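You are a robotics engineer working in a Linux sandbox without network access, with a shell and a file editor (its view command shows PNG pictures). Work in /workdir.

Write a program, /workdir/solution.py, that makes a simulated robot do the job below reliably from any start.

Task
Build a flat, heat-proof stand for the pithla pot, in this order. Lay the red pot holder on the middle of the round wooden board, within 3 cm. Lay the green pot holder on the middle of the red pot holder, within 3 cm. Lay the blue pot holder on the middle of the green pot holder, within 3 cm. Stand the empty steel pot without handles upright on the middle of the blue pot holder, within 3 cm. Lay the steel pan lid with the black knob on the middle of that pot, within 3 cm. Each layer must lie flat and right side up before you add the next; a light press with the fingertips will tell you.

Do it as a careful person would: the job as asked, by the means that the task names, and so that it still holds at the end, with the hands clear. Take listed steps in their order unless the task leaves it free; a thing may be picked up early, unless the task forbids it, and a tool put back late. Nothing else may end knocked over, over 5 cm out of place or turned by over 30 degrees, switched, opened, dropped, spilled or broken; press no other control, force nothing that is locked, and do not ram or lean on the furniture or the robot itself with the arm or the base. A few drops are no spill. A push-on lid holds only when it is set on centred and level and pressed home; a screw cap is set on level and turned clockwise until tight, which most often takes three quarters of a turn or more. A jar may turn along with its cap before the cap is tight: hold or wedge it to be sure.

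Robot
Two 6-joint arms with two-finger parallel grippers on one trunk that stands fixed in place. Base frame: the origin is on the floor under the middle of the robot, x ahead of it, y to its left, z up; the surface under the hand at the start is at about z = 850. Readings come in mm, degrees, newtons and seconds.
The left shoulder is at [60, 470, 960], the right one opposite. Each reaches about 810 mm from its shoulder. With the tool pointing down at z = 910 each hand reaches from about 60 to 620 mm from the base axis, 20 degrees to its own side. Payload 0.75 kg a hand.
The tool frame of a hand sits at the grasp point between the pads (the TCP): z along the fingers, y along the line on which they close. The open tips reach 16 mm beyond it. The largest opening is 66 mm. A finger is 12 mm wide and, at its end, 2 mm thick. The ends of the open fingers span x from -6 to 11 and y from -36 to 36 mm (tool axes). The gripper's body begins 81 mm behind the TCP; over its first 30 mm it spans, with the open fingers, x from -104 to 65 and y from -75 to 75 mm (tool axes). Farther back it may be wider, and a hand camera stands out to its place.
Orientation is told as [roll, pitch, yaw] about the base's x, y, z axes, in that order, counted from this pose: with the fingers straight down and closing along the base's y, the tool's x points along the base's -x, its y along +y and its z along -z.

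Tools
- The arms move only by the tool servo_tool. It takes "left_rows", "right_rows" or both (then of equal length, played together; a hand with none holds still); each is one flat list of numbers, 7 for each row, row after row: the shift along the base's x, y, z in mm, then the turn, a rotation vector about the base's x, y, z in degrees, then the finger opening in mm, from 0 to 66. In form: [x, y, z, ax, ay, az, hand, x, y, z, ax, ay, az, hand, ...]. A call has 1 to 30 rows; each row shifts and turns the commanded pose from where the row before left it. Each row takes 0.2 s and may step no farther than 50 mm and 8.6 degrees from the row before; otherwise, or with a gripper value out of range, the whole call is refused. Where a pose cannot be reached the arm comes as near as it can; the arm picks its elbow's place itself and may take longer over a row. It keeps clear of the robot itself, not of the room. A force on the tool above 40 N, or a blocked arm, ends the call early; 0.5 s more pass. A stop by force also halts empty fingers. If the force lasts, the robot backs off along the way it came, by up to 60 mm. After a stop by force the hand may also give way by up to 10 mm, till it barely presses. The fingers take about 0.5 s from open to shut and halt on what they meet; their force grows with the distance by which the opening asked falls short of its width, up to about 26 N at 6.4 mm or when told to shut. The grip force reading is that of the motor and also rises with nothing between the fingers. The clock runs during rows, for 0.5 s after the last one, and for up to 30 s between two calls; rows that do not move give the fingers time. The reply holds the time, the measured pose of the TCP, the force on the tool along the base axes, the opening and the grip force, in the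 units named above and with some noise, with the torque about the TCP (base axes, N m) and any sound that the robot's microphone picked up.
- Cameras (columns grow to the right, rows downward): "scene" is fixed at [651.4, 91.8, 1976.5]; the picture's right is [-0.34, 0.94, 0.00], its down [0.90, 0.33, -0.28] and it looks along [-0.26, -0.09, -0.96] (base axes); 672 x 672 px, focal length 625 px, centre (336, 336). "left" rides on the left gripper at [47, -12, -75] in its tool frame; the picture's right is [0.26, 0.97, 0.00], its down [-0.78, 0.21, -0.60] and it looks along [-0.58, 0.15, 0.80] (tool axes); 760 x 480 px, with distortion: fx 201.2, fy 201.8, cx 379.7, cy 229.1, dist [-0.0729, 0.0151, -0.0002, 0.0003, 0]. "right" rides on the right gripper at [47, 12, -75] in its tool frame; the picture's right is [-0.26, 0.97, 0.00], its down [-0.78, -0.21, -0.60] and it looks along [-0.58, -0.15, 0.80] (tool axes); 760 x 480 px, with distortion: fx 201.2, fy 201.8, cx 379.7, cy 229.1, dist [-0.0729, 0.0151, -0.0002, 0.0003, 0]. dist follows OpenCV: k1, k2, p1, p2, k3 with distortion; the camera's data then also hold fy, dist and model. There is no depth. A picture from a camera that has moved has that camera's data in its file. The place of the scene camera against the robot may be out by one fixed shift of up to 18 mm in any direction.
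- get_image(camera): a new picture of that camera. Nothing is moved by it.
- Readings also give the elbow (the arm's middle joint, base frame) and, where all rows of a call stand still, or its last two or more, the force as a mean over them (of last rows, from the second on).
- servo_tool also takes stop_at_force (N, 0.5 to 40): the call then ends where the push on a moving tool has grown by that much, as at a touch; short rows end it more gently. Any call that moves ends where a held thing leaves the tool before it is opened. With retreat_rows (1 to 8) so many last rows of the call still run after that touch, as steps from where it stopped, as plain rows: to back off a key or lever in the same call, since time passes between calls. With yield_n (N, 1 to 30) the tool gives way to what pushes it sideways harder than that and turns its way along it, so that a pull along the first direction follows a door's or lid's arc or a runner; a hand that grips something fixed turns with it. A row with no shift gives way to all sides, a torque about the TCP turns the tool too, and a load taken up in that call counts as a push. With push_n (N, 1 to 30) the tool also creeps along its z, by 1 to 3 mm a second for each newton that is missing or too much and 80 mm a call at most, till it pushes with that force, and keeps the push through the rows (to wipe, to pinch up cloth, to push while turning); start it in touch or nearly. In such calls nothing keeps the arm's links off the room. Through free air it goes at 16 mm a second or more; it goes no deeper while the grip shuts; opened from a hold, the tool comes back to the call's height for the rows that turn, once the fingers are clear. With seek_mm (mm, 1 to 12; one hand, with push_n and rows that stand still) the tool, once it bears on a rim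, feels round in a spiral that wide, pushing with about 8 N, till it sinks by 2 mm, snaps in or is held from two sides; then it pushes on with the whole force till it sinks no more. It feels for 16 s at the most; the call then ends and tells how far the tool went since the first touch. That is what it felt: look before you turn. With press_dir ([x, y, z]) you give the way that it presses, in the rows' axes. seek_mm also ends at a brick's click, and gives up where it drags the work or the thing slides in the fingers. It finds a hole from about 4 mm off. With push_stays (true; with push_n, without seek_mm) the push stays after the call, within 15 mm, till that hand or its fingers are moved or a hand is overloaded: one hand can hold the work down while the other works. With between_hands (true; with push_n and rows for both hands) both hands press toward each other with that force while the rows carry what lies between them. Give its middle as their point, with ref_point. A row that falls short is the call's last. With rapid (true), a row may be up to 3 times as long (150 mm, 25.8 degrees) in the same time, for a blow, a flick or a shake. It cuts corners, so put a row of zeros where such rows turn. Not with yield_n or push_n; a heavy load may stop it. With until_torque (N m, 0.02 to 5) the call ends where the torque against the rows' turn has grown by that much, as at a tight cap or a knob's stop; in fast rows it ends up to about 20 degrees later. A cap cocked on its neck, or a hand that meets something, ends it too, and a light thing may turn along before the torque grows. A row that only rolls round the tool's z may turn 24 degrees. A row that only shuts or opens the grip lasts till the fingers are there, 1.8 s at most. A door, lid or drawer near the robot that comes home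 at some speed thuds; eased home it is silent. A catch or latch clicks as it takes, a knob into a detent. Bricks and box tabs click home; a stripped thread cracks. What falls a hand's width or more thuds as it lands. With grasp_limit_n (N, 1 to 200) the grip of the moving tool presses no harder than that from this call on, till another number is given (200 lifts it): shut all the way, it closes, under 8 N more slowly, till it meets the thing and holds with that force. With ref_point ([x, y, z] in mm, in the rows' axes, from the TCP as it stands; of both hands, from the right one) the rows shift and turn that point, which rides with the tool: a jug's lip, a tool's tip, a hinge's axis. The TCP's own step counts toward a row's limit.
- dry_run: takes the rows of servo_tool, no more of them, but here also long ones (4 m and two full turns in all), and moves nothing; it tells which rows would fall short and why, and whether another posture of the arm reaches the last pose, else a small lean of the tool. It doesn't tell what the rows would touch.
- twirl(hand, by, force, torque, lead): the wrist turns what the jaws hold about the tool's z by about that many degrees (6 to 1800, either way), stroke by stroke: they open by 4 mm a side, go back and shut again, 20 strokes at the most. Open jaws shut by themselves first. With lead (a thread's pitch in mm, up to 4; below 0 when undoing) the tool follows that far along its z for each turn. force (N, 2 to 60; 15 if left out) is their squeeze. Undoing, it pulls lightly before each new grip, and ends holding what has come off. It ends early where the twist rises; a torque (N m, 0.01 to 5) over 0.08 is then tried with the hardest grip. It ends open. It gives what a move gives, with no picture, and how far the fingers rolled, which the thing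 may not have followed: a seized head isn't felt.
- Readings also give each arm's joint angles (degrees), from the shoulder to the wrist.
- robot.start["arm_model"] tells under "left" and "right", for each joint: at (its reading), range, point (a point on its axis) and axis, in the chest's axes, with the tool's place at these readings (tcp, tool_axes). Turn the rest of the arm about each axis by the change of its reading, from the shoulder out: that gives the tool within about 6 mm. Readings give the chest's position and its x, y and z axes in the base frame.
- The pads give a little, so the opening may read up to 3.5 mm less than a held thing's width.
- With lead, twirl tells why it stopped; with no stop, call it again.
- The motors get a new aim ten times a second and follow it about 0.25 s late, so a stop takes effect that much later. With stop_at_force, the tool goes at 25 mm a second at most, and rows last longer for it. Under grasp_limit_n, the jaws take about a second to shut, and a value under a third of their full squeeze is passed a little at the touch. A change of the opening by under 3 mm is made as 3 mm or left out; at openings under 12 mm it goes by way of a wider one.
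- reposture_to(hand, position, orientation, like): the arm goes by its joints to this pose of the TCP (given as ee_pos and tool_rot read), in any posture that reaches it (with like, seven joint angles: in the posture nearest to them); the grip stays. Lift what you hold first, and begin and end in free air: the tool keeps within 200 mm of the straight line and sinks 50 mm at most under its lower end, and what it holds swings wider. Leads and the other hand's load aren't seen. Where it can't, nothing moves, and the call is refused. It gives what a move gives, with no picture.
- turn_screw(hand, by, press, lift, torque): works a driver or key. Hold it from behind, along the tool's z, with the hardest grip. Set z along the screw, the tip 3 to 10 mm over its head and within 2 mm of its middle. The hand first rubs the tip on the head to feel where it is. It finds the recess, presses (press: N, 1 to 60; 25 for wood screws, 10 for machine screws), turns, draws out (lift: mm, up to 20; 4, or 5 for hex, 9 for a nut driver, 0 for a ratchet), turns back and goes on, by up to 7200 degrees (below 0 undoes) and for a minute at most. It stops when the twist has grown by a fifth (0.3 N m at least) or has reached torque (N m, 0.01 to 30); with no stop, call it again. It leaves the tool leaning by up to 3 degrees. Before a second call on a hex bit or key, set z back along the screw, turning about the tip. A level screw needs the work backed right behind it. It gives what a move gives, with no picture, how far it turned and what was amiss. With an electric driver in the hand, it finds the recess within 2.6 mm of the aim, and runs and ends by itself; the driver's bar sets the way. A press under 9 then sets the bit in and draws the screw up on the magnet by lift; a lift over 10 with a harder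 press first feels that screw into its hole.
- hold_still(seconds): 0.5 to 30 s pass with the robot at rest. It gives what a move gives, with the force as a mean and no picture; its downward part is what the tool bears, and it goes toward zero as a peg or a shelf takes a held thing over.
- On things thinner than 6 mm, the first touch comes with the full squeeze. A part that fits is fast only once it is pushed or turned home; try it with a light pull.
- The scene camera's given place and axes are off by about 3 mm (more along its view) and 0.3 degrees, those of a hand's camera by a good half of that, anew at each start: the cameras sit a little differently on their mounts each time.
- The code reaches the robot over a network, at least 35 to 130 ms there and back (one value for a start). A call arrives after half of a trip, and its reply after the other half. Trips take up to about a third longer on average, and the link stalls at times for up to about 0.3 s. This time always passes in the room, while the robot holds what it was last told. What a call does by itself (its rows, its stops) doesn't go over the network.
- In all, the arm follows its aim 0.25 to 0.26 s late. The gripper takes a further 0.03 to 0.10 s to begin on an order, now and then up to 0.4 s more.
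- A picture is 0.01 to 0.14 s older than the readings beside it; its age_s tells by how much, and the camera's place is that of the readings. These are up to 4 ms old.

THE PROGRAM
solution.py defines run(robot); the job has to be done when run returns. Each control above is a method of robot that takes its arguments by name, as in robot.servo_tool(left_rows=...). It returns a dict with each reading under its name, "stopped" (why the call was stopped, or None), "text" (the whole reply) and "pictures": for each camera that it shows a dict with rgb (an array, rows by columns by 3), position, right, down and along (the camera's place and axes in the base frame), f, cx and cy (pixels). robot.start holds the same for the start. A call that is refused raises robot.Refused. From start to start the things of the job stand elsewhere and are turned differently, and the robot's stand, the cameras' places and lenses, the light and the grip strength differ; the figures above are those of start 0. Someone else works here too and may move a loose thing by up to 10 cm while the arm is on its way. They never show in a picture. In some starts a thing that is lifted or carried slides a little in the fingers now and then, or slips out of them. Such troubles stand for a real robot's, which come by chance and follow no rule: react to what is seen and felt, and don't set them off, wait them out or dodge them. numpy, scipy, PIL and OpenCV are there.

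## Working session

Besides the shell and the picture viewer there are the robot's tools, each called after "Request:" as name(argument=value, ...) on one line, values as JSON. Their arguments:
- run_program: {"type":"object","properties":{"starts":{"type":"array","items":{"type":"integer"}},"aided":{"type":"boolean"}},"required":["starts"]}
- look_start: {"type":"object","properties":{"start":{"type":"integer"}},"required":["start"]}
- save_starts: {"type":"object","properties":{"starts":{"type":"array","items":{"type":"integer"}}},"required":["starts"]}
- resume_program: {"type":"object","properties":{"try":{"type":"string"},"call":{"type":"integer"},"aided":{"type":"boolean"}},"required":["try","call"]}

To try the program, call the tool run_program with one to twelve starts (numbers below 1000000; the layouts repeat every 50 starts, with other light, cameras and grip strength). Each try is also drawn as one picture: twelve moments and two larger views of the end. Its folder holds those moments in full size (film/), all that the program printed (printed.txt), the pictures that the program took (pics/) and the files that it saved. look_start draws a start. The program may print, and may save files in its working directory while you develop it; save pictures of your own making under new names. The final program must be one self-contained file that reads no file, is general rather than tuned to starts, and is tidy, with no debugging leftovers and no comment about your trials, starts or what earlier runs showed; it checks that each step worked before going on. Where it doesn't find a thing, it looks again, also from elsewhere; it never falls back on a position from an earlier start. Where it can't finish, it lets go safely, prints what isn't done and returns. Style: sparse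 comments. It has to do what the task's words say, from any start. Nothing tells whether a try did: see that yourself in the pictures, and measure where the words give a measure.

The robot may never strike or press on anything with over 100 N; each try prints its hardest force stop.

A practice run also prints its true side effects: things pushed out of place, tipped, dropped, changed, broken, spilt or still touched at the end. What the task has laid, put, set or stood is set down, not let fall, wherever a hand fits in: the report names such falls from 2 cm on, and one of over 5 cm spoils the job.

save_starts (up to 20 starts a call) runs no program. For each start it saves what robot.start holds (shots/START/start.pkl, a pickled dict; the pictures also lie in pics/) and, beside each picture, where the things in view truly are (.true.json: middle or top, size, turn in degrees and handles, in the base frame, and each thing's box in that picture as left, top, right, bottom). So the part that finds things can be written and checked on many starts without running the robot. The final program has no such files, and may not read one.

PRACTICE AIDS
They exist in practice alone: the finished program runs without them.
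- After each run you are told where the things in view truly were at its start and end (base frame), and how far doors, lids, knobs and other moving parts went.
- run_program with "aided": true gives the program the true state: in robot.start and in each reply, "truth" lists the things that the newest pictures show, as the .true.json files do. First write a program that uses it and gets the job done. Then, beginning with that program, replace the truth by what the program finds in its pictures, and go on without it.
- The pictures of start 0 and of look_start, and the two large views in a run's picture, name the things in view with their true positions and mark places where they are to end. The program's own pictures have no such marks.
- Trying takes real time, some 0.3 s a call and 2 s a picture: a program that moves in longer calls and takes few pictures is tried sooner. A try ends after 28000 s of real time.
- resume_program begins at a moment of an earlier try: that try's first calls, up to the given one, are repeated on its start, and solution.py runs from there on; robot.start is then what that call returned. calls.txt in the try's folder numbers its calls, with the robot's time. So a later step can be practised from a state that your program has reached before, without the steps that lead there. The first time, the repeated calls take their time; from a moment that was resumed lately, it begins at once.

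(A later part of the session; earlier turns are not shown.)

Request:
run_program(starts=[4,9,13,16], aided=true)

```text
start 4: the program ran to its end; ended at 443 s after 414 calls; force stops 0; side effects: none; picture: runs/013_start4/film.png
truly, at the start (base frame, mm): pot holder middle [330.0, 421.0, 856.0], turned -18.0 degrees; round rolling board middle [370.0, 120.0, 861.0], turned -90.0 degrees; pot holder middle [350.0, -120.0, 856.0], turned -90.0 degrees; pot holder middle [321.0, -364.0, 856.0], turned -179.0 degrees; small steel pot middle [639.0, -176.0, 894.0], turned 28.0 degrees; steel pan lid middle [590.0, 340.0, 870.0], turned -90.0 degrees; top brown cabinet drawer middle [521.0, 150.0, 728.0], slid to 0.0 (shut 0.0, open 575.0)
truly, at the end (base frame, mm): pot holder middle [367.0, 132.0, 878.0], turned -8.0 degrees; round rolling board middle [370.0, 120.0, 861.0], turned -90.0 degrees; pot holder middle [365.0, 128.0, 888.0], turned 22.0 degrees; pot holder middle [365.0, 111.0, 898.0], turned 150.0 degrees; small steel pot middle [366.0, 118.0, 947.0], turned 15.0 degrees; steel pan lid middle [367.0, 114.0, 1011.0], turned -93.0 degrees; chopped green chilli bowl middle [340.0, -590.0, 868.0], turned -90.0 degrees
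truly, parts that move: top brown cabinet drawer slides from 0 (shut) to 575 (open) mm: 0 at the start, 0 to 0 on the way, 0 at the end; second brown cabinet drawer slides from 0 (shut) to 575 (open) mm: 0 at the start, 0 to 0 on the way, 0 at the end
[19] choose red p left cost 1 lean 0 camx 1.0 stack [363.5 124.4 878. ]
[79] choose green right cost 9 lean 0 camx -1.0 relay [ 300. -120.  856.]
[120] choose green left cost 3 lean 0 camx 1.0 stack [363.9 126.3 888.5]
Trying again: the left arm was stopped: stopped in row 5 (left hand): the held thing left the tool; the commanded pose is now the measured one
[143] choose green left cost 2 lean 0 camx 1.0 stack [363.9 126.3 888.5]
[203] choose blue  right cost 7 lean 15 camx 1.0 stack [365.9 138.1 899. ]
[262] choose steel right cost 9 lean 12 camx 0.5 relay [320. -80. 938.]
[297] choose steel left cost 2 lean 12 camx 0.9 stack [363.7 129.  991.5]
[358] choose pan l left cost 2 lean 20 camx -0.9 stack [361.  125.8 992.5]
Done: each layer lies flat on the middle of the one below.

start 9: the program ran to its end; ended at 409 s after 387 calls; force stops 0; side effects: none; picture: runs/013_start9/film.png
truly, at the start (base frame, mm): pot holder middle [346.0, 357.0, 856.0], turned 2.0 degrees; round rolling board middle [420.0, 120.0, 861.0], turned -90.0 degrees; pot holder middle [363.0, -110.0, 856.0], turned -92.0 degrees; pot holder middle [371.0, -328.0, 856.0], turned 95.0 degrees; small steel pot middle [665.0, -120.0, 894.0], turned 94.0 degrees; steel pan lid middle [640.0, 340.0, 870.0], turned -90.0 degrees; top brown cabinet drawer middle [571.0, 150.0, 728.0], slid to 0.0 (shut 0.0, open 575.0)
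truly, at the end (base frame, mm): pot holder middle [417.0, 128.0, 878.0], turned -1.0 degrees; round rolling board middle [420.0, 120.0, 861.0], turned -90.0 degrees; pot holder middle [415.0, 114.0, 888.0], turned 76.0 degrees; pot holder middle [417.0, 111.0, 899.0], turned 106.0 degrees; small steel pot middle [413.0, 110.0, 947.0], turned 135.0 degrees; steel pan lid middle [411.0, 110.0, 1011.0], turned -105.0 degrees; top brown cabinet drawer middle [571.0, 150.0, 728.0], slid to 0.0 (shut 0.0, open 575.0)
truly, parts that move: top brown cabinet drawer slides from 0 (shut) to 575 (open) mm: 0 at the start, 0 to 0 on the way, 0 at the end; second brown cabinet drawer slides from 0 (shut) to 575 (open) mm: 0 at the start, 0 to 0 on the way, 0 at the end; pot cupboard drawer slides from 0 (shut) to 575 (open) mm: 0 at the start, 0 to 0 on the way, 0 at the end
[20] choose red p left cost 1 lean 0 camx -1.0 stack [414.9 114.1 878. ]
[79] choose green right cost 11 lean 0 camx -1.0 relay [ 340. -100.  856.]
[112] choose green left cost 4 lean 0 camx -1.0 stack [419.1 117.2 888.5]
[172] choose blue  right cost 10 lean 0 camx 1.0 relay [ 340. -100.  856.]
[219] choose blue  left cost 4 lean 0 camx -1.0 stack [421.6 120.5 899. ]
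[284] choose steel right cost 11 lean 30 camx 0.5 stack [418.6 113.4 991.5]
[335] choose pan l left cost 3 lean 20 camx -0.9 stack [410.3 108.1 992.5]
Done: each layer lies flat on the middle of the one below.

start 13: the program ran to its end; ended at 339 s after 330 calls; force stops 0; side effects: none; picture: runs/013_start13/film.png
truly, at the start (base frame, mm): pot holder middle [327.0, 417.0, 856.0], turned -168.0 degrees; round rolling board middle [370.0, 120.0, 861.0], turned -90.0 degrees; pot holder middle [319.0, -121.0, 856.0], turned -6.0 degrees; pot holder middle [403.0, -359.0, 856.0], turned 5.0 degrees; small steel pot middle [583.0, -79.0, 894.0], turned 95.0 degrees; steel pan lid middle [590.0, 340.0, 870.0], turned -90.0 degrees; top brown cabinet drawer middle [521.0, 150.0, 728.0], slid to 0.0 (shut 0.0, open 575.0)
truly, at the end (base frame, mm): pot holder middle [362.0, 118.0, 878.0], turned 153.0 degrees; round rolling board middle [370.0, 120.0, 861.0], turned -90.0 degrees; pot holder middle [357.0, 128.0, 888.0], turned -1.0 degrees; pot holder middle [355.0, 117.0, 899.0], turned 148.0 degrees; small steel pot middle [355.0, 118.0, 947.0], turned 116.0 degrees; steel pan lid middle [353.0, 122.0, 1011.0], turned -89.0 degrees
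truly, parts that move: top brown cabinet drawer slides from 0 (shut) to 575 (open) mm: 0 at the start, 0 to 0 on the way, 0 at the end; second brown cabinet drawer slides from 0 (shut) to 575 (open) mm: 0 at the start, 0 to 0 on the way, 0 at the end; pot cupboard drawer slides from 0 (shut) to 575 (open) mm: 0 at the start, 0 to 0 on the way, 0 at the end
[19] choose red p left cost 1 lean 0 camx -1.0 stack [367.4 116.1 878. ]
[76] choose green left cost 6 lean 15 camx -1.0 stack [365.6 107.4 888.5]
[144] choose blue  right cost 7 lean 15 camx 1.0 stack [362.3 118.1 899. ]
[224] choose steel right cost 6 lean 20 camx 0.7 stack [352.7 113.2 991.5]
[274] choose pan l left cost 2 lean 20 camx -0.9 stack [351.  109.1 992.5]
Done: each layer lies flat on the middle of the one below.

start 16: the program ran to its end; ended at 347 s after 326 calls; force stops 0; side effects: none; picture: runs/013_start16/film.png
truly, at the start (base frame, mm): pot holder middle [404.0, 484.0, 856.0], turned 91.0 degrees; round rolling board middle [369.0, 127.0, 861.0], turned -89.0 degrees; pot holder middle [400.0, -120.0, 856.0], turned -90.0 degrees; pot holder middle [420.0, -319.0, 856.0], turned -92.0 degrees; small steel pot middle [708.0, -156.0, 894.0], turned 99.0 degrees; steel pan lid middle [640.0, 340.0, 870.0], turned -90.0 degrees; top brown cabinet drawer middle [571.0, 150.0, 728.0], slid to 0.0 (shut 0.0, open 575.0)
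truly, at the end (base frame, mm): pot holder middle [371.0, 117.0, 878.0], turned 79.0 degrees; round rolling board middle [369.0, 125.0, 861.0], turned -88.0 degrees; pot holder middle [378.0, 112.0, 888.0], turned 143.0 degrees; pot holder middle [383.0, 109.0, 899.0], turned -178.0 degrees; small steel pot middle [379.0, 110.0, 947.0], turned 137.0 degrees; steel pan lid middle [382.0, 111.0, 1011.0], turned -92.0 degrees
truly, parts that move: top brown cabinet drawer slides from 0 (shut) to 575 (open) mm: 0 at the start, 0 to 0 on the way, 0 at the end; second brown cabinet drawer slides from 0 (shut) to 575 (open) mm: 0 at the start, 0 to 0 on the way, 0 at the end
[19] choose red p left cost 1 lean 0 camx 1.0 stack [374.1 121.6 878. ]
[76] choose green right cost 16 lean 0 camx -1.0 relay [ 500. -100.  856.]
[116] choose green right cost 7 lean 15 camx 1.0 stack [372.5 122.7 888.5]
[172] choose blue  right cost 8 lean 15 camx -1.0 stack [376.5 119.4 899. ]
[230] choose steel right cost 12 lean 30 camx 0.5 stack [379.3 112.6 991.5]
[278] choose pan l left cost 2 lean 20 camx -0.9 stack [380.2 105.  992.5]
Done: each layer lies flat on the middle of the one below.
```

View /workdir/runs/013_start4/film.png

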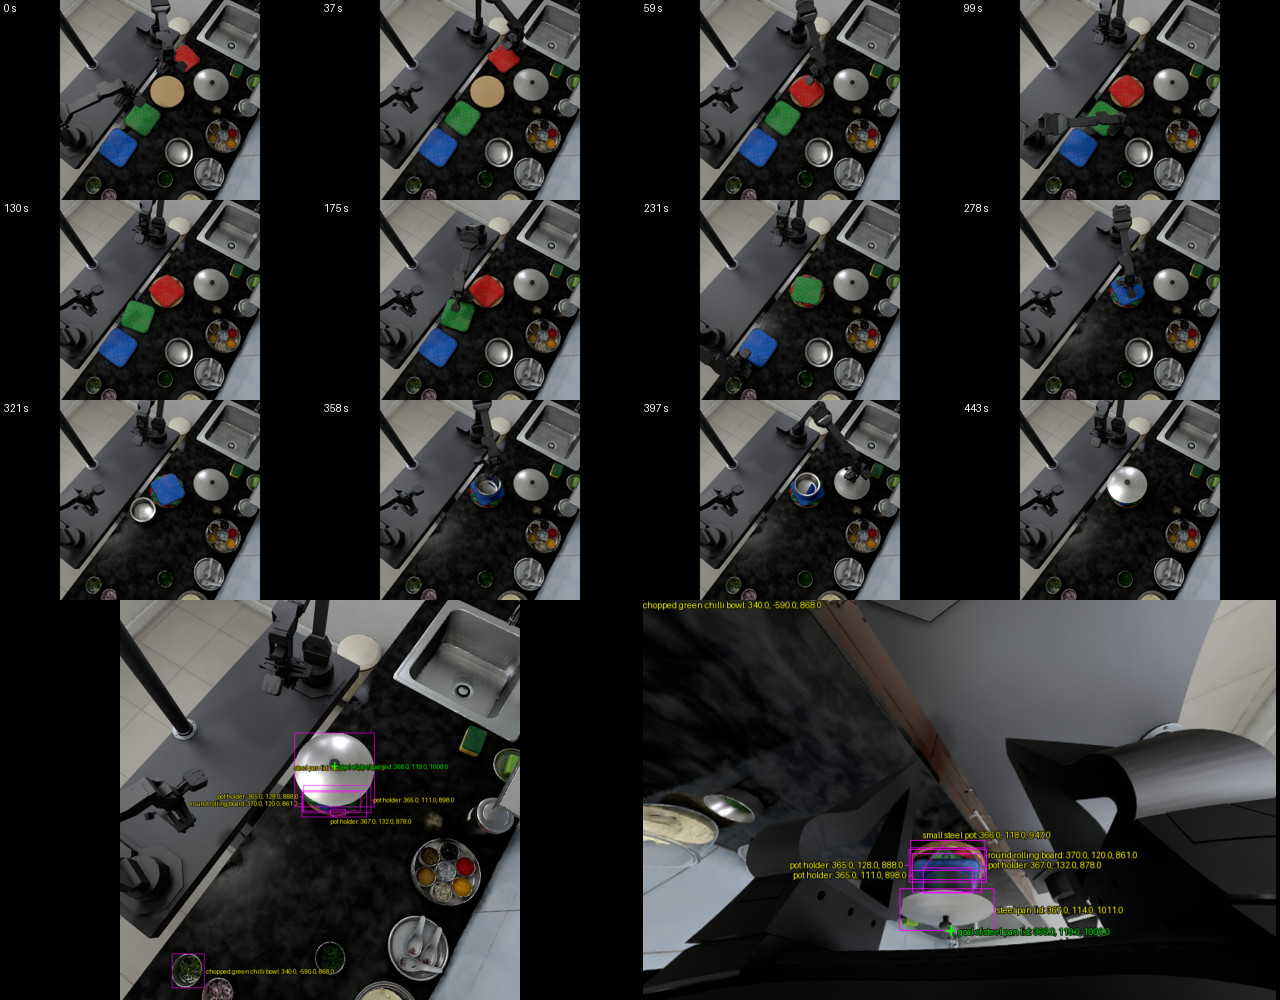

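```bash
cd /workdir; for s in 4 9 13 16; do echo == $s; grep -h "=> press\|=> sight False\|=> survey" runs/013_start$s/log.txt | sed 's/.*off /off /' | uniq | tr '\n' ';' ; echo; done; grep -n "TROUBLE" -B25 -A22 runs/013_start4/log.txt | cut -c1-200 | head -90
```

```text
== 4
off [299.7 540.1 240.8 369.7 524.2];  => press round felt 886.3 top 872;off [299.7 540.  240.8 369.6 524. ];off [  3.2 246.  240.9 369.6 524.2];  => press red p felt 897.1 top 882;off [  3.2 246.2 240.8 369.6 524. ];off [  3.2 256.  237.1 369.6 524.2];off [  3.2 252.6 241.5 369.5 524. ];off [  3.2   1.6 488.3 369.5 524.1];  => press green felt 907.0 top 893;off [  3.2   1.6 488.5 369.6 524.2];off [  3.2   1.6   4.2 404.7 524. ];  => press blue  felt 917.5 top 904;off [  3.2   1.6   4.3 404.8 524. ];off [  3.2   1.6   4.3 214.1 509.7];off [  3.2   1.6   4.3   5.1 321.4];  => press steel felt 1003.4 top 992;off [  3.2   1.6   4.3   4.2 320.5];off [3.2 1.6 4.3 4.2 1.3];  => press pan l felt 1044.4 top 1030;off [3.2 1.6 4.3 4.2 1.3];
== 9
off [243.9 464.8 220.6 358.8 464.6];  => press round felt 888.6 top 872;off [243.8 464.8 220.5 358.8 464.6];off [  1.7 238.8 220.6 358.8 464.6];  => press red p felt 899.0 top 882;off [  1.6 239.1 220.5 358.8 464.7];off [  1.6 232.7 234.  358.8 464.6];off [  1.6   2.8 452.8 358.9 464.7];  => press green felt 909.9 top 893;off [  1.6   2.6 453.1 358.8 464.6];off [  1.6   2.6 236.6 330.6 464.5];off [  1.6   2.6   6.8 339.7 464.6];  => press blue  felt 920.4 top 904;off [  1.6   2.6   6.1 340.3 464.6];off [  1.6   2.6   6.1  10.2 326.5];  => press steel felt 1008.5 top 991;off [  1.6   2.6   6.1   9.9 326.5];off [1.6 2.6 6.1 9.9 4.2];  => press pan l felt 1047.0 top 1030;off [1.6 2.6 6.1 9.9 4.3];
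== 13
off [311.4 559.2 255.8 342.8 424.8];  => press round felt 888.4 top 872;off [311.3 559.2 255.8 342.8 424.9];off [  2.  257.8 255.9 342.9 424.8];  => press red p felt 899.2 top 882;off [  2.1 258.  255.8 342.8 425. ];off [  2.1   6.3 495.6 342.7 424.9];  => press green felt 909.5 top 893;off [  2.1   6.1 495.5 342.8 424.9];off [  2.1   6.1   7.2 306.7 424.9];  => press blue  felt 920.2 top 904;off [  2.1   6.1   6.8 306.2 424.8];off [  2.1   6.1   6.8   4.1 327.6];  => press steel felt 1008.5 top 992;off [  2.1   6.1   6.8   4.4 327.7];off [2.1 6.1 6.8 4.4 5.8];  => press pan l felt 1047.6 top 1030;off [2.1 6.1 6.8 4.4 5.9];
== 16
off [362.8 610.  201.4 340.1 505.2];  => press round felt 889.2 top 872;off [362.9 610.  201.5 340.2 505.1];off [  3.9 246.9 201.4 340.1 505.2];  => press red p felt 899.9 top 882;off [  3.9 246.7 201.5 340.1 505.2];off [  4.  257.5 238.1 339.9 505.2];off [  4.    8.4 443.  340.  505.2];  => press green felt 910.9 top 893;off [  4.    7.9 443.4 340.  505.2];off [  4.    7.9   3.9 430.8 505.2];  => press blue  felt 921.2 top 904;off [  4.    7.9   3.1 431.6 505.2];off [  4.    7.9   3.1   4.8 349.8];  => press steel felt 1008.7 top 992;off [  4.    7.9   3.1   7.7 350. ];off [4.  7.9 3.1 7.7 0.9];  => press pan l felt 1048.1 top 1030;off [4.  7.9 3.1 7.7 0.7];
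180-  => sight True bias [ 0.9 14.2  0.2] twist [-2.6  0.7  2.7]
181-  [123] l p [277.1 -36.6 912.7] lead [ 1.2 -4.1 -0.7] [ 0.3 -1.3  0. ] op 44.0 f [-9.4 25.5 -3.8] [569.6  84.7   9.7] 
182-SIGHT green pot holder
183-  [124] PIC 22 left truth [303.0, -117.0, 856.0] yaw 15.0 tilt 0 z [850.0, 862.0]
184-  => sight True bias [ 1.3 12.4 -0.4] twist [-2.2  0.2  3.3]
185-  [125] l p [273.5 -36.9 895.2] lead [ 0.9 -2.5 -5.5] [ 0.6 -1.  -0.2] op 44.0 f [ 1.3 -2.7  6. ] [564.5  81.8   9.5] 
186-SIGHT green pot holder
187-  [126] PIC 23 left truth [303.0, -117.0, 856.0] yaw 15.0 tilt 0 z [850.0, 862.0]
188-  => sight True bias [ 1.5 11.9 -0.6] twist [-2.  -0.3  3.4]
189-  [127] l p [271.6 -34.7 874.5] lead [ 2.3 -2.6 -5.5] [ 0.7 -0.7 -0.1] op 44.0 f [ 0.6 -3.6  6. ] [559.1  78.9  10. ] 
190-  [128] l p [272.2 -34.9 871. ] lead [ 2.4 -2.4 -5. ] [ 0.7 -0.7 -0.1] op 44.0 f [ 0.9 -3.4  6.7] [558.8  78.5  10. ] 
191-  [129] l p [272.8 -34.9 866.9] lead [ 2.2 -2.4 -3.9] [ 0.6 -0.9 -0.1] op 44.0 f [-2.9  8.3  2.9] [558.6  78.1  10.1] 
192-  [130] l p [272.  -33.  862.7] lead [ 3.1 -4.2 -2.7] [-0.  -1.1 -0.1] op 44.0 f [-3.5  7.6  2.4] [558.2  78.3  10.1] 
193-  [131] l p [272.1 -33.  862.4] lead [ 3.4 -5.2 -5.4] [-0.  -1.1 -0.1] op 44.0 f [-7.2 17.7  5.7] [558.2  78.2  10.1] 
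194-  [132] l p [272.3 -33.2 862.4] lead [ 3.2 -5.  -8.4] [-0.  -1.1 -0.2] op 44.0 f [-5.7 11.8 11.2] [558.5  78.3  10. ] 
195-  [133] l p [272.5 -33.9 863.8] lead [ 3.  -4.3  0.7] [-0.1 -1.1 -0.2] op 44.0 f [-8.4 21.  -1.3] [559.8  78.9  10. ] 
196-  [134] l p [272.2 -33.9 863.9] lead [ 3.3 -4.3  0.6] [-0.1 -1.2 -0.2] op 17.0 f [-2.2  5.7  2.2] [559.7  78.9  10. ] 
197-  [135] l p [271.1 -30.9 881. ] lead [ 4.4 -7.3 18.5] [-1.8 -1.9 -0.2] op 17.0 f [-3.   6.5 -7.3] [566.3  84.   10.2] 
198-  [136] l p [273.  -34.  890.2] lead [ 3.6 -7.2 27.2] [-2.5 -2.2  0.1] op 17.0 f [-0.1 -0.7 -8.9] [568.3  84.4  10.6] 
199-MEASURE_HOLD
200-  [137] PIC 24 left truth [302.0, -118.0, 881.0] yaw 16.0 tilt 1 z [874.0, 889.0]
201-  => measure_hold hold [-103.7    0.6    6. ] lean [ 0.7  0.3 -0. ] pose [ 301.4 -122.   880.9] op 17.0
202-  [138] PIC 25 scene truth [302.0, -118.0, 881.0] yaw 16.0 tilt 1 z [874.0, 889.0]
203-CARRY
204-  [139] l p [286.4  12.7 944. ] lead [0. 0. 0.] [0. 0. 0.] op 0.0 f [-1.1  2.9 -1.7] [543.4  83.5  13.9] stopped in row 5 (left hand): the held thing left the tool; the commanded pose is now the m
205:TROUBLE carry the left arm was stopped: stopped in row 5 (left hand): the held thing left the tool; the commanded pose is now the measured one
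206:TROUBLE lay the left arm was stopped: stopped in row 5 (left hand): the held thing left the tool; the commanded pose is now the measured one
207-RECOVER
208-LET_GO
209-  [140] l p [285.9  12.4 944. ] lead [0.5 0.3 0. ] [ 0.1 -0.2 -0.1] op 43.8 f [ 0.4 -0.8 -0.6] [543.3  83.5  13.9] 
210-  [141] l p [ 286.3   11.1 1016.6] lead [-0.2  1.3 -2.6] [ 0.5  0.3 -0.1] op 43.8 f [-9.2 20.2 -8.3] [571.5  96.8  14.1] 
211-SURVEY
212-  [142] l p [ 118.   232.6 1077.4] lead [ 0.5  5.5 -6.8] [ 0.5  0.3 -0.1] op 43.8 f [  3.  -11.4   3.7] [400.   92.9   0.4] 
213-  [143] PIC 26 scene truth [300.0, -113.0, 856.0] yaw 16.0 tilt 0 z [850.0, 862.0]
214-  => survey rou[365.  129.8 861. ]-0 red[361.  126.3 878. ]75 gre[ 298.7 -117.7  856. ]106 blu[ 316.5 -347.4  856. ]-89 ste[ 637.2 -169.4  938. ]0 pan[587.7 352.3 851. ]-1 off [  3.2 252.6 241.5 3
215-LAY green pot holder
216-CHOOSE green pot holder
217-  => choose green left cost 2 lean 0 camx 1.0 stack [363.9 126.3 888.5]
218-TAKE green pot holder
219-  [144] l p [276.2 -65.8 950. ] lead [ 2.7  1.5 -5.4] [0.5 0.4 0. ] op 43.8 f [-10.8  24.8  -6.3] [573.5  79.7   9.8] 
220-SIGHT green pot holder
221-  [145] PIC 27 left truth [300.0, -113.0, 856.0] yaw 16.0 tilt 0 z [850.0, 862.0]
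222-  => sight True bias [ 1.2 15.3  0.2] twist [-2.6  0.5  2.8]
223-  [146] l p [271.4 -36.8 915.1] lead [ 1.2  4.  -9.7] [1.6 0.3 0.1] op 43.8 f [ 0.3 -2.4  4. ] [565.3  83.    8.8] 
224-SIGHT green pot holder
225-  [147] PIC 28 left truth [300.0, -113.0, 856.0] yaw 16.0 tilt 0 z [850.0, 862.0]
226-  => sight True bias [ 1.1 12.5 -0.4] twist [-2.2  0.1  3.5]
227-  [148] l p [270.3 -29.5 889.8] lead [ 0.9  2.  -9.2] [ 1.2  0.4 -0.1] op 43.8 f [ 0.7 -4.3  4.6] [558.2  80.6   9.3] 
228-SIGHT green pot holder
```

Request:
run_program(starts=[0,1,2,3,5,6,7,8,10,11,12,14], aided=true)

```text
start 0: the program ran to its end; ended at 321 s after 296 calls; force stops 0; side effects: none; picture: runs/014_start0/film.png
truly, at the start (base frame, mm): pot holder middle [316.0, 346.0, 856.0], turned -11.0 degrees; round rolling board middle [370.0, 70.0, 861.0], turned -90.0 degrees; pot holder middle [316.0, -174.0, 856.0], turned -103.0 degrees; pot holder middle [332.0, -438.0, 856.0], turned -95.0 degrees; small steel pot middle [566.0, -174.0, 894.0], turned -108.0 degrees; steel pan lid middle [590.0, 290.0, 870.0], turned -90.0 degrees; top brown cabinet drawer middle [521.0, 100.0, 728.0], slid to 0.0 (shut 0.0, open 575.0)
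truly, at the end (base frame, mm): pot holder middle [369.0, 77.0, 878.0], turned -15.0 degrees; round rolling board middle [370.0, 70.0, 861.0], turned -90.0 degrees; pot holder middle [367.0, 65.0, 888.0], turned 148.0 degrees; pot holder middle [370.0, 63.0, 899.0], turned 179.0 degrees; small steel pot middle [367.0, 62.0, 947.0], turned -105.0 degrees; steel pan lid middle [361.0, 65.0, 1011.0], turned -89.0 degrees
truly, parts that move: top brown cabinet drawer slides from 0 (shut) to 575 (open) mm: 0 at the start, 0 to 0 on the way, 0 at the end
[18] choose red p left cost 1 lean 0 camx -1.0 stack [361.8  61.  878. ]
[77] choose green right cost 4 lean 0 camx 1.0 stack [365.2  71.  888.5]
[133] choose blue  right cost 3 lean 0 camx -1.0 stack [364.  74. 899.]
[197] choose steel right cost 2 lean 12 camx 0.9 stack [362.9  68.9 991.5]
[245] choose pan l left cost 3 lean 20 camx -0.5 stack [362.7  58.5 992.5]
Done: each layer lies flat on the middle of the one below.

start 1: the program ran to its end; ended at 468 s after 428 calls; force stops 0; side effects: none; picture: runs/014_start1/film.png
truly, at the start (base frame, mm): pot holder middle [318.0, 433.0, 856.0], turned -165.0 degrees; round rolling board middle [370.0, 170.0, 861.0], turned -90.0 degrees; pot holder middle [376.0, -73.0, 856.0], turned 170.0 degrees; pot holder middle [360.0, -352.0, 856.0], turned -1.0 degrees; small steel pot middle [602.0, -148.0, 894.0], turned -83.0 degrees; steel pan lid middle [590.0, 390.0, 870.0], turned -90.0 degrees; top brown cabinet drawer middle [521.0, 200.0, 728.0], slid to 0.0 (shut 0.0, open 575.0)
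truly, at the end (base frame, mm): pot holder middle [369.0, 168.0, 878.0], turned 179.0 degrees; round rolling board middle [370.0, 170.0, 861.0], turned -90.0 degrees; pot holder middle [372.0, 177.0, 888.0], turned 70.0 degrees; pot holder middle [380.0, 176.0, 899.0], turned 42.0 degrees; small steel pot middle [383.0, 173.0, 947.0], turned -75.0 degrees; steel pan lid middle [382.0, 174.0, 1011.0], turned -87.0 degrees; chopped green chilli bowl middle [340.0, -540.0, 868.0], turned -90.0 degrees
truly, parts that move: top brown cabinet drawer slides from 0 (shut) to 575 (open) mm: 0 at the start, 0 to 0 on the way, 0 at the end; second brown cabinet drawer slides from 0 (shut) to 575 (open) mm: 0 at the start, 0 to 0 on the way, 0 at the end; pot cupboard drawer slides from 0 (shut) to 575 (open) mm: 0 at the start, 0 to 0 on the way, 0 at the end
[20] choose red p left cost 1 lean 0 camx -1.0 stack [363.1 178.5 878. ]
[73] choose green right cost 8 lean 0 camx 1.0 relay [320. -60. 856.]
[112] choose green left cost 1 lean 0 camx -1.0 stack [367.7 173.8 888.5]
[174] choose blue  right cost 7 lean 0 camx -1.0 relay [320. -80. 856.]
[214] choose blue  left cost 2 lean 0 camx 1.0 stack [369.8 171.2 899. ]
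[278] choose steel right cost 7 lean 12 camx 0.5 relay [320. -40. 938.]
[318] choose steel left cost 1 lean 12 camx 0.7 stack [374.5 177.8 991.5]
[381] choose pan l left cost 3 lean 20 camx -0.9 stack [379.  174.7 992.5]
Done: each layer lies flat on the middle of the one below.

start 2: the program ran to its end; ended at 349 s after 315 calls; force stops 0; side effects: none; picture: runs/014_start2/film.png
truly, at the start (base frame, mm): pot holder middle [336.0, 391.0, 856.0], turned -11.0 degrees; round rolling board middle [370.0, 70.0, 861.0], turned -90.0 degrees; pot holder middle [325.0, -176.0, 856.0], turned -96.0 degrees; pot holder middle [312.0, -397.0, 856.0], turned -90.0 degrees; small steel pot middle [598.0, -125.0, 894.0], turned 175.0 degrees; steel pan lid middle [590.0, 290.0, 870.0], turned -90.0 degrees; top brown cabinet drawer middle [521.0, 100.0, 728.0], slid to 0.0 (shut 0.0, open 575.0)
truly, at the end (base frame, mm): pot holder middle [368.0, 77.0, 878.0], turned -16.0 degrees; round rolling board middle [370.0, 70.0, 861.0], turned -90.0 degrees; pot holder middle [363.0, 66.0, 888.0], turned 148.0 degrees; pot holder middle [366.0, 63.0, 899.0], turned 180.0 degrees; small steel pot middle [364.0, 68.0, 947.0], turned -168.0 degrees; steel pan lid middle [359.0, 71.0, 1011.0], turned -89.0 degrees
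truly, parts that move: top brown cabinet drawer slides from 0 (shut) to 575 (open) mm: 0 at the start, 0 to 0 on the way, 0 at the end
[19] choose red p left cost 1 lean 0 camx -1.0 stack [363.5  68.6 878. ]
Trying again: the red pot holder is not in the fingers
[43] choose red p left cost 1 lean 0 camx -1.0 stack [363.5  68.5 878. ]
[98] choose green right cost 3 lean 0 camx 1.0 stack [367.8  78.6 888.5]
[150] choose blue  right cost 4 lean 0 camx -1.0 stack [361.3  81.  899. ]
[216] choose steel right cost 3 lean 20 camx 0.7 stack [360.5  74.4 991.5]
[269] choose pan l left cost 2 lean 20 camx -0.7 stack [360.4  72.8 992.5]
Done: each layer lies flat on the middle of the one below.

start 3: the program ran to its end; ended at 391 s after 383 calls; force stops 0; side effects: none; picture: runs/014_start3/film.png
truly, at the start (base frame, mm): pot holder middle [353.0, 475.0, 856.0], turned -178.0 degrees; round rolling board middle [370.0, 220.0, 861.0], turned -90.0 degrees; pot holder middle [308.0, -28.0, 856.0], turned 87.0 degrees; pot holder middle [419.0, -305.0, 856.0], turned 4.0 degrees; small steel pot middle [617.0, 96.0, 894.0], turned -2.0 degrees; steel pan lid middle [590.0, 440.0, 870.0], turned -90.0 degrees; top brown cabinet drawer middle [521.0, 250.0, 728.0], slid to 0.0 (shut 0.0, open 575.0)
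truly, at the end (base frame, mm): pot holder middle [363.0, 205.0, 878.0], turned -179.0 degrees; round rolling board middle [367.0, 219.0, 861.0], turned -91.0 degrees; pot holder middle [357.0, 211.0, 888.0], turned 96.0 degrees; pot holder middle [360.0, 210.0, 899.0], turned 95.0 degrees; small steel pot middle [365.0, 209.0, 947.0], turned 4.0 degrees; steel pan lid middle [366.0, 204.0, 1011.0], turned -91.0 degrees; chopped green chilli bowl middle [340.0, -490.0, 868.0], turned -90.0 degrees
truly, parts that move: top brown cabinet drawer slides from 0 (shut) to 575 (open) mm: 0 at the start, 0 to 0 on the way, 0 at the end; pot cupboard drawer slides from 0 (shut) to 575 (open) mm: 0 at the start, 0 to 0 on the way, 0 at the end
[21] choose red p left cost 1 lean 0 camx -1.0 stack [378.8 224.4 878. ]
[86] choose green left cost 1 lean 0 camx -1.0 stack [377.6 217.2 888.5]
[145] choose blue  right cost 7 lean 0 camx -1.0 relay [320. -20. 856.]
[197] choose blue  left cost 1 lean 0 camx -1.0 stack [378.7 210.3 899. ]
[254] choose steel left cost 6 lean 20 camx 0.5 stack [372.9 209.2 991.5]
[322] choose pan l left cost 2 lean 20 camx -0.9 stack [374.6 206.  992.5]
Done: each layer lies flat on the middle of the one below.

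start 5: the program ran to its end; ended at 406 s after 390 calls; force stops 0; side effects: none; picture: runs/014_start5/film.png
truly, at the start (base frame, mm): pot holder middle [336.0, 423.0, 856.0], turned -19.0 degrees; round rolling board middle [370.0, 120.0, 861.0], turned -90.0 degrees; pot holder middle [350.0, -120.0, 856.0], turned -90.0 degrees; pot holder middle [370.0, -386.0, 856.0], turned 93.0 degrees; small steel pot middle [623.0, -179.0, 894.0], turned -115.0 degrees; steel pan lid middle [590.0, 340.0, 870.0], turned -90.0 degrees; top brown cabinet drawer middle [521.0, 150.0, 728.0], slid to 0.0 (shut 0.0, open 575.0); chopped coriander bowl middle [655.0, -340.0, 868.0], turned -90.0 degrees
truly, at the end (base frame, mm): pot holder middle [370.0, 123.0, 878.0], turned -16.0 degrees; round rolling board middle [370.0, 120.0, 861.0], turned -90.0 degrees; pot holder middle [369.0, 110.0, 888.0], turned 162.0 degrees; pot holder middle [371.0, 118.0, 899.0], turned 30.0 degrees; small steel pot middle [377.0, 103.0, 947.0], turned -84.0 degrees; steel pan lid middle [375.0, 104.0, 1011.0], turned -92.0 degrees
truly, parts that move: top brown cabinet drawer slides from 0 (shut) to 575 (open) mm: 0 at the start, 0 to 0 on the way, 0 at the end; pot cupboard drawer slides from 0 (shut) to 575 (open) mm: 0 at the start, 0 to 0 on the way, 0 at the end; second brown cabinet drawer slides from 0 (shut) to 575 (open) mm: 0 at the start, 0 to 0 on the way, 0 at the end
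[19] choose red p left cost 0 lean 0 camx -1.0 stack [371.  112.3 878. ]
[87] choose green right cost 11 lean 15 camx 1.0 stack [372.7 120.9 888.5]
Trying again: the fingers did not get to the green pot holder
[103] choose green right cost 11 lean 15 camx 1.0 stack [372.7 120.9 888.5]
[178] choose blue  right cost 12 lean 0 camx 1.0 relay [ 340. -120.  856.]
[218] choose blue  left cost 4 lean 0 camx 1.0 stack [373.4 109.5 899. ]
[282] choose steel right cost 6 lean 20 camx 0.5 stack [375.8 110.8 991.5]
[336] choose pan l left cost 2 lean 20 camx -0.7 stack [379.8  99.7 992.5]
Done: each layer lies flat on the middle of the one below.

start 6: the program ran to its end; ended at 370 s after 345 calls; force stops 0; side effects: none; picture: runs/014_start6/film.png
truly, at the start (base frame, mm): pot holder middle [313.0, 393.0, 856.0], turned -82.0 degrees; round rolling board middle [370.0, 120.0, 861.0], turned -90.0 degrees; pot holder middle [350.0, -120.0, 856.0], turned -90.0 degrees; pot holder middle [350.0, -340.0, 856.0], turned -90.0 degrees; small steel pot middle [605.0, -55.0, 894.0], turned -84.0 degrees; steel pan lid middle [590.0, 340.0, 870.0], turned -90.0 degrees; top brown cabinet drawer middle [521.0, 150.0, 728.0], slid to 0.0 (shut 0.0, open 575.0)
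truly, at the end (base frame, mm): pot holder middle [374.0, 124.0, 878.0], turned -75.0 degrees; round rolling board middle [370.0, 120.0, 861.0], turned -90.0 degrees; pot holder middle [367.0, 131.0, 888.0], turned 15.0 degrees; pot holder middle [371.0, 116.0, 899.0], turned 180.0 degrees; small steel pot middle [367.0, 119.0, 947.0], turned -66.0 degrees; steel pan lid middle [366.0, 121.0, 1011.0], turned -90.0 degrees
truly, parts that move: top brown cabinet drawer slides from 0 (shut) to 575 (open) mm: 0 at the start, 0 to 0 on the way, 0 at the end
[20] choose red p left cost 1 lean 0 camx -1.0 stack [358.4 120.4 878. ]
[77] choose green right cost 11 lean 0 camx 1.0 relay [ 320. -120.  856.]
[118] choose green left cost 3 lean 0 camx 1.0 stack [365.1 117.8 888.5]
[187] choose blue  right cost 8 lean 15 camx -1.0 stack [364.6 130.1 899. ]
[245] choose steel right cost 10 lean 30 camx 0.7 stack [365.7 123.8 991.5]
[295] choose pan l left cost 2 lean 20 camx -0.9 stack [362.9 120.4 992.5]
Done: each layer lies flat on the middle of the one below.

start 7: the program ran to its end; ended at 395 s after 379 calls; force stops 0; side effects: none; picture: runs/014_start7/film.png
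truly, at the start (base frame, mm): pot holder middle [319.0, 420.0, 856.0], turned -106.0 degrees; round rolling board middle [370.0, 120.0, 861.0], turned -90.0 degrees; pot holder middle [350.0, -120.0, 856.0], turned -90.0 degrees; pot holder middle [397.0, -379.0, 856.0], turned 89.0 degrees; small steel pot middle [626.0, -157.0, 894.0], turned 113.0 degrees; steel pan lid middle [590.0, 340.0, 870.0], turned -90.0 degrees; top brown cabinet drawer middle [521.0, 150.0, 728.0], slid to 0.0 (shut 0.0, open 575.0)
truly, at the end (base frame, mm): pot holder middle [370.0, 121.0, 878.0], turned -75.0 degrees; round rolling board middle [370.0, 120.0, 861.0], turned -90.0 degrees; pot holder middle [364.0, 123.0, 888.0], turned 171.0 degrees; pot holder middle [364.0, 132.0, 899.0], turned 22.0 degrees; small steel pot middle [362.0, 116.0, 947.0], turned 127.0 degrees; steel pan lid middle [363.0, 116.0, 1011.0], turned -92.0 degrees; chopped green chilli bowl middle [340.0, -590.0, 868.0], turned -90.0 degrees
truly, parts that move: top brown cabinet drawer slides from 0 (shut) to 575 (open) mm: 0 at the start, 0 to 0 on the way, 0 at the end; second brown cabinet drawer slides from 0 (shut) to 575 (open) mm: 0 at the start, 0 to 0 on the way, 0 at the end
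[20] choose red p left cost 1 lean 0 camx -1.0 stack [354.1 117.9 878. ]
Trying again: the red pot holder is not in the fingers
[36] choose red p left cost 1 lean 0 camx -1.0 stack [354.1 117.8 878. ]
[89] choose green right cost 10 lean 15 camx 1.0 stack [363.4 129.  888.5]
[161] choose blue  right cost 11 lean 0 camx 1.0 relay [ 320. -120.  856.]
[200] choose blue  left cost 3 lean 0 camx 1.0 stack [357.9 120.8 899. ]
[273] choose steel right cost 7 lean 20 camx 0.7 stack [354.5 125.7 991.5]
[327] choose pan l left cost 2 lean 20 camx -0.9 stack [351.7 115.5 992.5]
Done: each layer lies flat on the middle of the one below.

start 8: the program ran to its end; ended at 315 s after 253 calls; force stops 0; side effects: none; picture: runs/014_start8/film.png
truly, at the start (base frame, mm): pot holder middle [388.0, 393.0, 856.0], turned 99.0 degrees; round rolling board middle [420.0, 120.0, 861.0], turned -90.0 degrees; pot holder middle [395.0, -176.0, 856.0], turned 0.0 degrees; pot holder middle [368.0, -408.0, 856.0], turned 3.0 degrees; small steel pot middle [646.0, -166.0, 894.0], turned -60.0 degrees; steel pan lid middle [640.0, 340.0, 870.0], turned -90.0 degrees
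truly, at the end (base frame, mm): pot holder middle [415.0, 120.0, 878.0], turned 105.0 degrees; round rolling board middle [420.0, 121.0, 861.0], turned -90.0 degrees; pot holder middle [396.0, -241.0, 856.0], turned -2.0 degrees; pot holder middle [366.0, -441.0, 856.0], turned 7.0 degrees; small steel pot middle [646.0, -166.0, 894.0], turned -60.0 degrees; steel pan lid middle [640.0, 340.0, 870.0], turned -90.0 degrees
truly, parts that move: top brown cabinet drawer slides from 0 (shut) to 575 (open) mm: 0 at the start, 0 to 0 on the way, 0 at the end; second brown cabinet drawer slides from 0 (shut) to 575 (open) mm: 0 at the start, 0 to 0 on the way, 0 at the end
[20] choose red p left cost 1 lean 0 camx 1.0 stack [422.4 123.1 878. ]
[78] choose green right cost 10 lean 15 camx 1.0 stack [420.9 127.8 888.5]
Trying again: the green pot holder is not in the fingers
[102] choose green right cost 10 lean 15 camx 1.0 stack [421.  127.8 888.5]
Trying again: the green pot holder is not in the fingers
[124] choose green right cost 10 lean 15 camx 1.0 stack [421.  127.8 888.5]
Trying again: the green pot holder is not in the fingers
[145] choose green right cost 10 lean 15 camx 1.0 stack [421.  127.8 888.5]
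Trying again: the green pot holder is not in the fingers
[168] choose green right cost 10 lean 15 camx 1.0 stack [421.  127.8 888.5]
Trying again: the green pot holder is not in the fingers
[192] choose green right cost 10 lean 15 camx 1.0 stack [421.  127.8 888.5]
Trying again: the green pot holder is not in the fingers
[213] choose green right cost 10 lean 15 camx 1.0 stack [421.  127.7 888.5]
Trying again: the green pot holder is not in the fingers
[235] choose green right cost 10 lean 15 camx 1.0 stack [421.  127.8 888.5]
Trying again: the green pot holder is not in the fingers
Stopped: the green pot holder would not lie flat in the middle. Not in place: green pot holder, blue pot holder, steel pot, pan lid.

start 10: the program ran to its end; ended at 313 s after 293 calls; force stops 0; side effects: none; picture: runs/014_start10/film.png
truly, at the start (base frame, mm): pot holder middle [312.0, 328.0, 856.0], turned -171.0 degrees; round rolling board middle [370.0, 20.0, 861.0], turned -90.0 degrees; pot holder middle [350.0, -220.0, 856.0], turned -90.0 degrees; pot holder middle [403.0, -430.0, 856.0], turned -87.0 degrees; small steel pot middle [593.0, -135.0, 894.0], turned -8.0 degrees; steel pan lid middle [590.0, 240.0, 870.0], turned -90.0 degrees; chopped coriander bowl middle [655.0, -440.0, 868.0], turned -90.0 degrees; top brown cabinet drawer middle [521.0, 50.0, 728.0], slid to 0.0 (shut 0.0, open 575.0)
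truly, at the end (base frame, mm): pot holder middle [362.0, 21.0, 878.0], turned 89.0 degrees; round rolling board middle [370.0, 20.0, 861.0], turned -90.0 degrees; pot holder middle [369.0, 11.0, 888.0], turned -166.0 degrees; pot holder middle [368.0, 10.0, 899.0], turned -165.0 degrees; small steel pot middle [364.0, 13.0, 947.0], turned -10.0 degrees; steel pan lid middle [368.0, 16.0, 1011.0], turned -91.0 degrees
truly, parts that move: top brown cabinet drawer slides from 0 (shut) to 575 (open) mm: 0 at the start, 0 to 0 on the way, 0 at the end
[20] choose red p left cost 1 lean 0 camx -1.0 stack [376.2  11.  878. ]
[72] choose green right cost 3 lean 0 camx -1.0 stack [369.2  17.5 888.5]
[126] choose blue  right cost 1 lean 0 camx -1.0 stack [366.8  14.8 899. ]
[192] choose steel right cost 2 lean 12 camx 0.5 stack [364.1   9.6 991.5]
[241] choose pan l left cost 4 lean 35 camx -0.4 stack [367.4   5.8 992.5]
Done: each layer lies flat on the middle of the one below.

start 11: the program ran to its end; ended at 464 s after 447 calls; force stops 0; side effects: none; picture: runs/014_start11/film.png
truly, at the start (base frame, mm): pot holder middle [356.0, 436.0, 856.0], turned -109.0 degrees; round rolling board middle [370.0, 170.0, 861.0], turned -90.0 degrees; pot holder middle [350.0, -70.0, 856.0], turned -90.0 degrees; pot holder middle [326.0, -273.0, 856.0], turned 87.0 degrees; small steel pot middle [560.0, -135.0, 894.0], turned 7.0 degrees; steel pan lid middle [624.0, 371.0, 870.0], turned 179.0 degrees; top brown cabinet drawer middle [521.0, 200.0, 728.0], slid to 0.0 (shut 0.0, open 575.0)
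truly, at the end (base frame, mm): pot holder middle [381.0, 181.0, 878.0], turned -94.0 degrees; round rolling board middle [370.0, 170.0, 861.0], turned -90.0 degrees; pot holder middle [362.0, 165.0, 888.0], turned 72.0 degrees; pot holder middle [359.0, 175.0, 899.0], turned 86.0 degrees; small steel pot middle [361.0, 177.0, 947.0], turned 4.0 degrees; steel pan lid middle [360.0, 177.0, 1011.0], turned -178.0 degrees; chopped green chilli bowl middle [340.0, -540.0, 868.0], turned -90.0 degrees
truly, parts that move: top brown cabinet drawer slides from 0 (shut) to 575 (open) mm: 0 at the start, 0 to 0 on the way, 0 at the end; second brown cabinet drawer slides from 0 (shut) to 575 (open) mm: 0 at the start, 0 to 0 on the way, 0 at the end
[21] choose red p left cost 1 lean 0 camx -1.0 stack [365.8 174.5 878. ]
[78] choose green right cost 13 lean 0 camx -1.0 relay [340. -60. 856.]
[122] choose green left cost 2 lean 0 camx -1.0 stack [378.6 178.5 888.5]
[189] choose blue  right cost 7 lean 0 camx -1.0 relay [340. -60. 856.]
[228] choose blue  left cost 2 lean 0 camx -1.0 stack [380.4 182.4 899. ]
[302] choose steel right cost 7 lean 12 camx 0.5 relay [360. -40. 938.]
[339] choose steel left cost 1 lean 12 camx 0.9 stack [365.8 179.3 991.5]
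[395] choose pan l left cost 2 lean 20 camx -0.9 stack [361.7 181.3 992.5]
Done: each layer lies flat on the middle of the one below.

start 12: the program ran to its end; ended at 417 s after 375 calls; force stops 0; side effects: none; picture: runs/014_start12/film.png
truly, at the start (base frame, mm): pot holder middle [314.0, 480.0, 856.0], turned -103.0 degrees; round rolling board middle [370.0, 120.0, 861.0], turned -90.0 degrees; pot holder middle [350.0, -120.0, 856.0], turned -90.0 degrees; pot holder middle [403.0, -422.0, 856.0], turned 94.0 degrees; small steel pot middle [571.0, -163.0, 894.0], turned -156.0 degrees; steel pan lid middle [590.0, 340.0, 870.0], turned -90.0 degrees; top brown cabinet drawer middle [521.0, 150.0, 728.0], slid to 0.0 (shut 0.0, open 575.0)
truly, at the end (base frame, mm): pot holder middle [374.0, 116.0, 878.0], turned -56.0 degrees; round rolling board middle [370.0, 120.0, 861.0], turned -90.0 degrees; pot holder middle [361.0, 108.0, 888.0], turned 132.0 degrees; pot holder middle [365.0, 106.0, 899.0], turned 149.0 degrees; small steel pot middle [364.0, 104.0, 947.0], turned -153.0 degrees; steel pan lid middle [363.0, 108.0, 1011.0], turned -91.0 degrees
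truly, parts that move: top brown cabinet drawer slides from 0 (shut) to 575 (open) mm: 0 at the start, 0 to 0 on the way, 0 at the end; second brown cabinet drawer slides from 0 (shut) to 575 (open) mm: 0 at the start, 0 to 0 on the way, 0 at the end; pot cupboard drawer slides from 0 (shut) to 575 (open) mm: 0 at the start, 0 to 0 on the way, 0 at the end
[20] choose red p left cost 1 lean 0 camx -1.0 stack [369.3 111.9 878. ]
[81] choose green right cost 14 lean 0 camx -1.0 relay [ 340. -140.  856.]
[118] choose green left cost 7 lean 15 camx -1.0 stack [374.9 108.9 888.5]
Trying again: the green pot holder is not in the fingers
[138] choose green right cost 8 lean 15 camx -1.0 stack [378.9 118.5 888.5]
[198] choose blue  right cost 11 lean 15 camx 1.0 stack [380.7 114.6 899. ]
[274] choose steel right cost 5 lean 20 camx 0.9 stack [374.  105.5 991.5]
[322] choose pan l left cost 2 lean 20 camx -0.7 stack [369.7  98.8 992.5]
Done: each layer lies flat on the middle of the one below.

start 14: the program ran to its end; ended at 439 s after 402 calls; force stops 0; side effects: none; picture: runs/014_start14/film.png
truly, at the start (base frame, mm): pot holder middle [379.0, 368.0, 856.0], turned -98.0 degrees; round rolling board middle [420.0, 120.0, 861.0], turned -90.0 degrees; pot holder middle [400.0, -138.0, 856.0], turned -168.0 degrees; pot holder middle [390.0, -380.0, 856.0], turned -180.0 degrees; small steel pot middle [617.0, -186.0, 894.0], turned -5.0 degrees; steel pan lid middle [640.0, 340.0, 870.0], turned -90.0 degrees; top brown cabinet drawer middle [571.0, 150.0, 728.0], slid to 0.0 (shut 0.0, open 575.0)
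truly, at the end (base frame, mm): pot holder middle [426.0, 126.0, 878.0], turned -42.0 degrees; round rolling board middle [420.0, 120.0, 861.0], turned -90.0 degrees; pot holder middle [416.0, 119.0, 888.0], turned 154.0 degrees; pot holder middle [411.0, 120.0, 899.0], turned 150.0 degrees; small steel pot middle [409.0, 138.0, 947.0], turned -1.0 degrees; steel pan lid middle [500.0, 26.0, 950.0], turned -102.0 degrees
truly, parts that move: top brown cabinet drawer slides from 0 (shut) to 575 (open) mm: 0 at the start, 0 to 0 on the way, 0 at the end; second brown cabinet drawer slides from 0 (shut) to 575 (open) mm: 0 at the start, 0 to 0 on the way, 0 at the end; pot cupboard drawer slides from 0 (shut) to 575 (open) mm: 0 at the start, 0 to 0 on the way, 0 at the end
[18] choose red p left cost 1 lean 0 camx -1.0 stack [412.3 118.1 878. ]
[72] choose green right cost 9 lean 15 camx 1.0 stack [418.7 127.2 888.5]
[141] choose blue  right cost 13 lean 0 camx 1.0 relay [ 360. -100.  856.]
Trying again: the right arm was stopped: stopped in row 4 (right hand): the held thing left the tool; the commanded pose is now the measured one
[167] choose blue  right cost 9 lean 15 camx 1.0 stack [418.4 129.7 899. ]
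[242] choose steel right cost 9 lean 12 camx 0.5 relay [360. -80. 938.]
[283] choose steel left cost 2 lean 12 camx 0.9 stack [411.1 128.5 991.5]
[337] choose pan l left cost 3 lean 20 camx -0.9 stack [411.2 134.4 992.5]
Trying again: the left arm was stopped: stopped in row 1 (left hand): the held thing left the tool; the commanded pose is now the measured one
[351] choose pan l left cost 3 lean 20 camx -0.9 stack [411.2 134.4 992.5]
[397] choose pan l left cost 5 lean 35 camx -0.6 stack [471.6  78.6 992.5]
Trying again: the pan lid is not where it was
Stopped: no grip on the pan lid is within reach. Not in place: pan lid.
```

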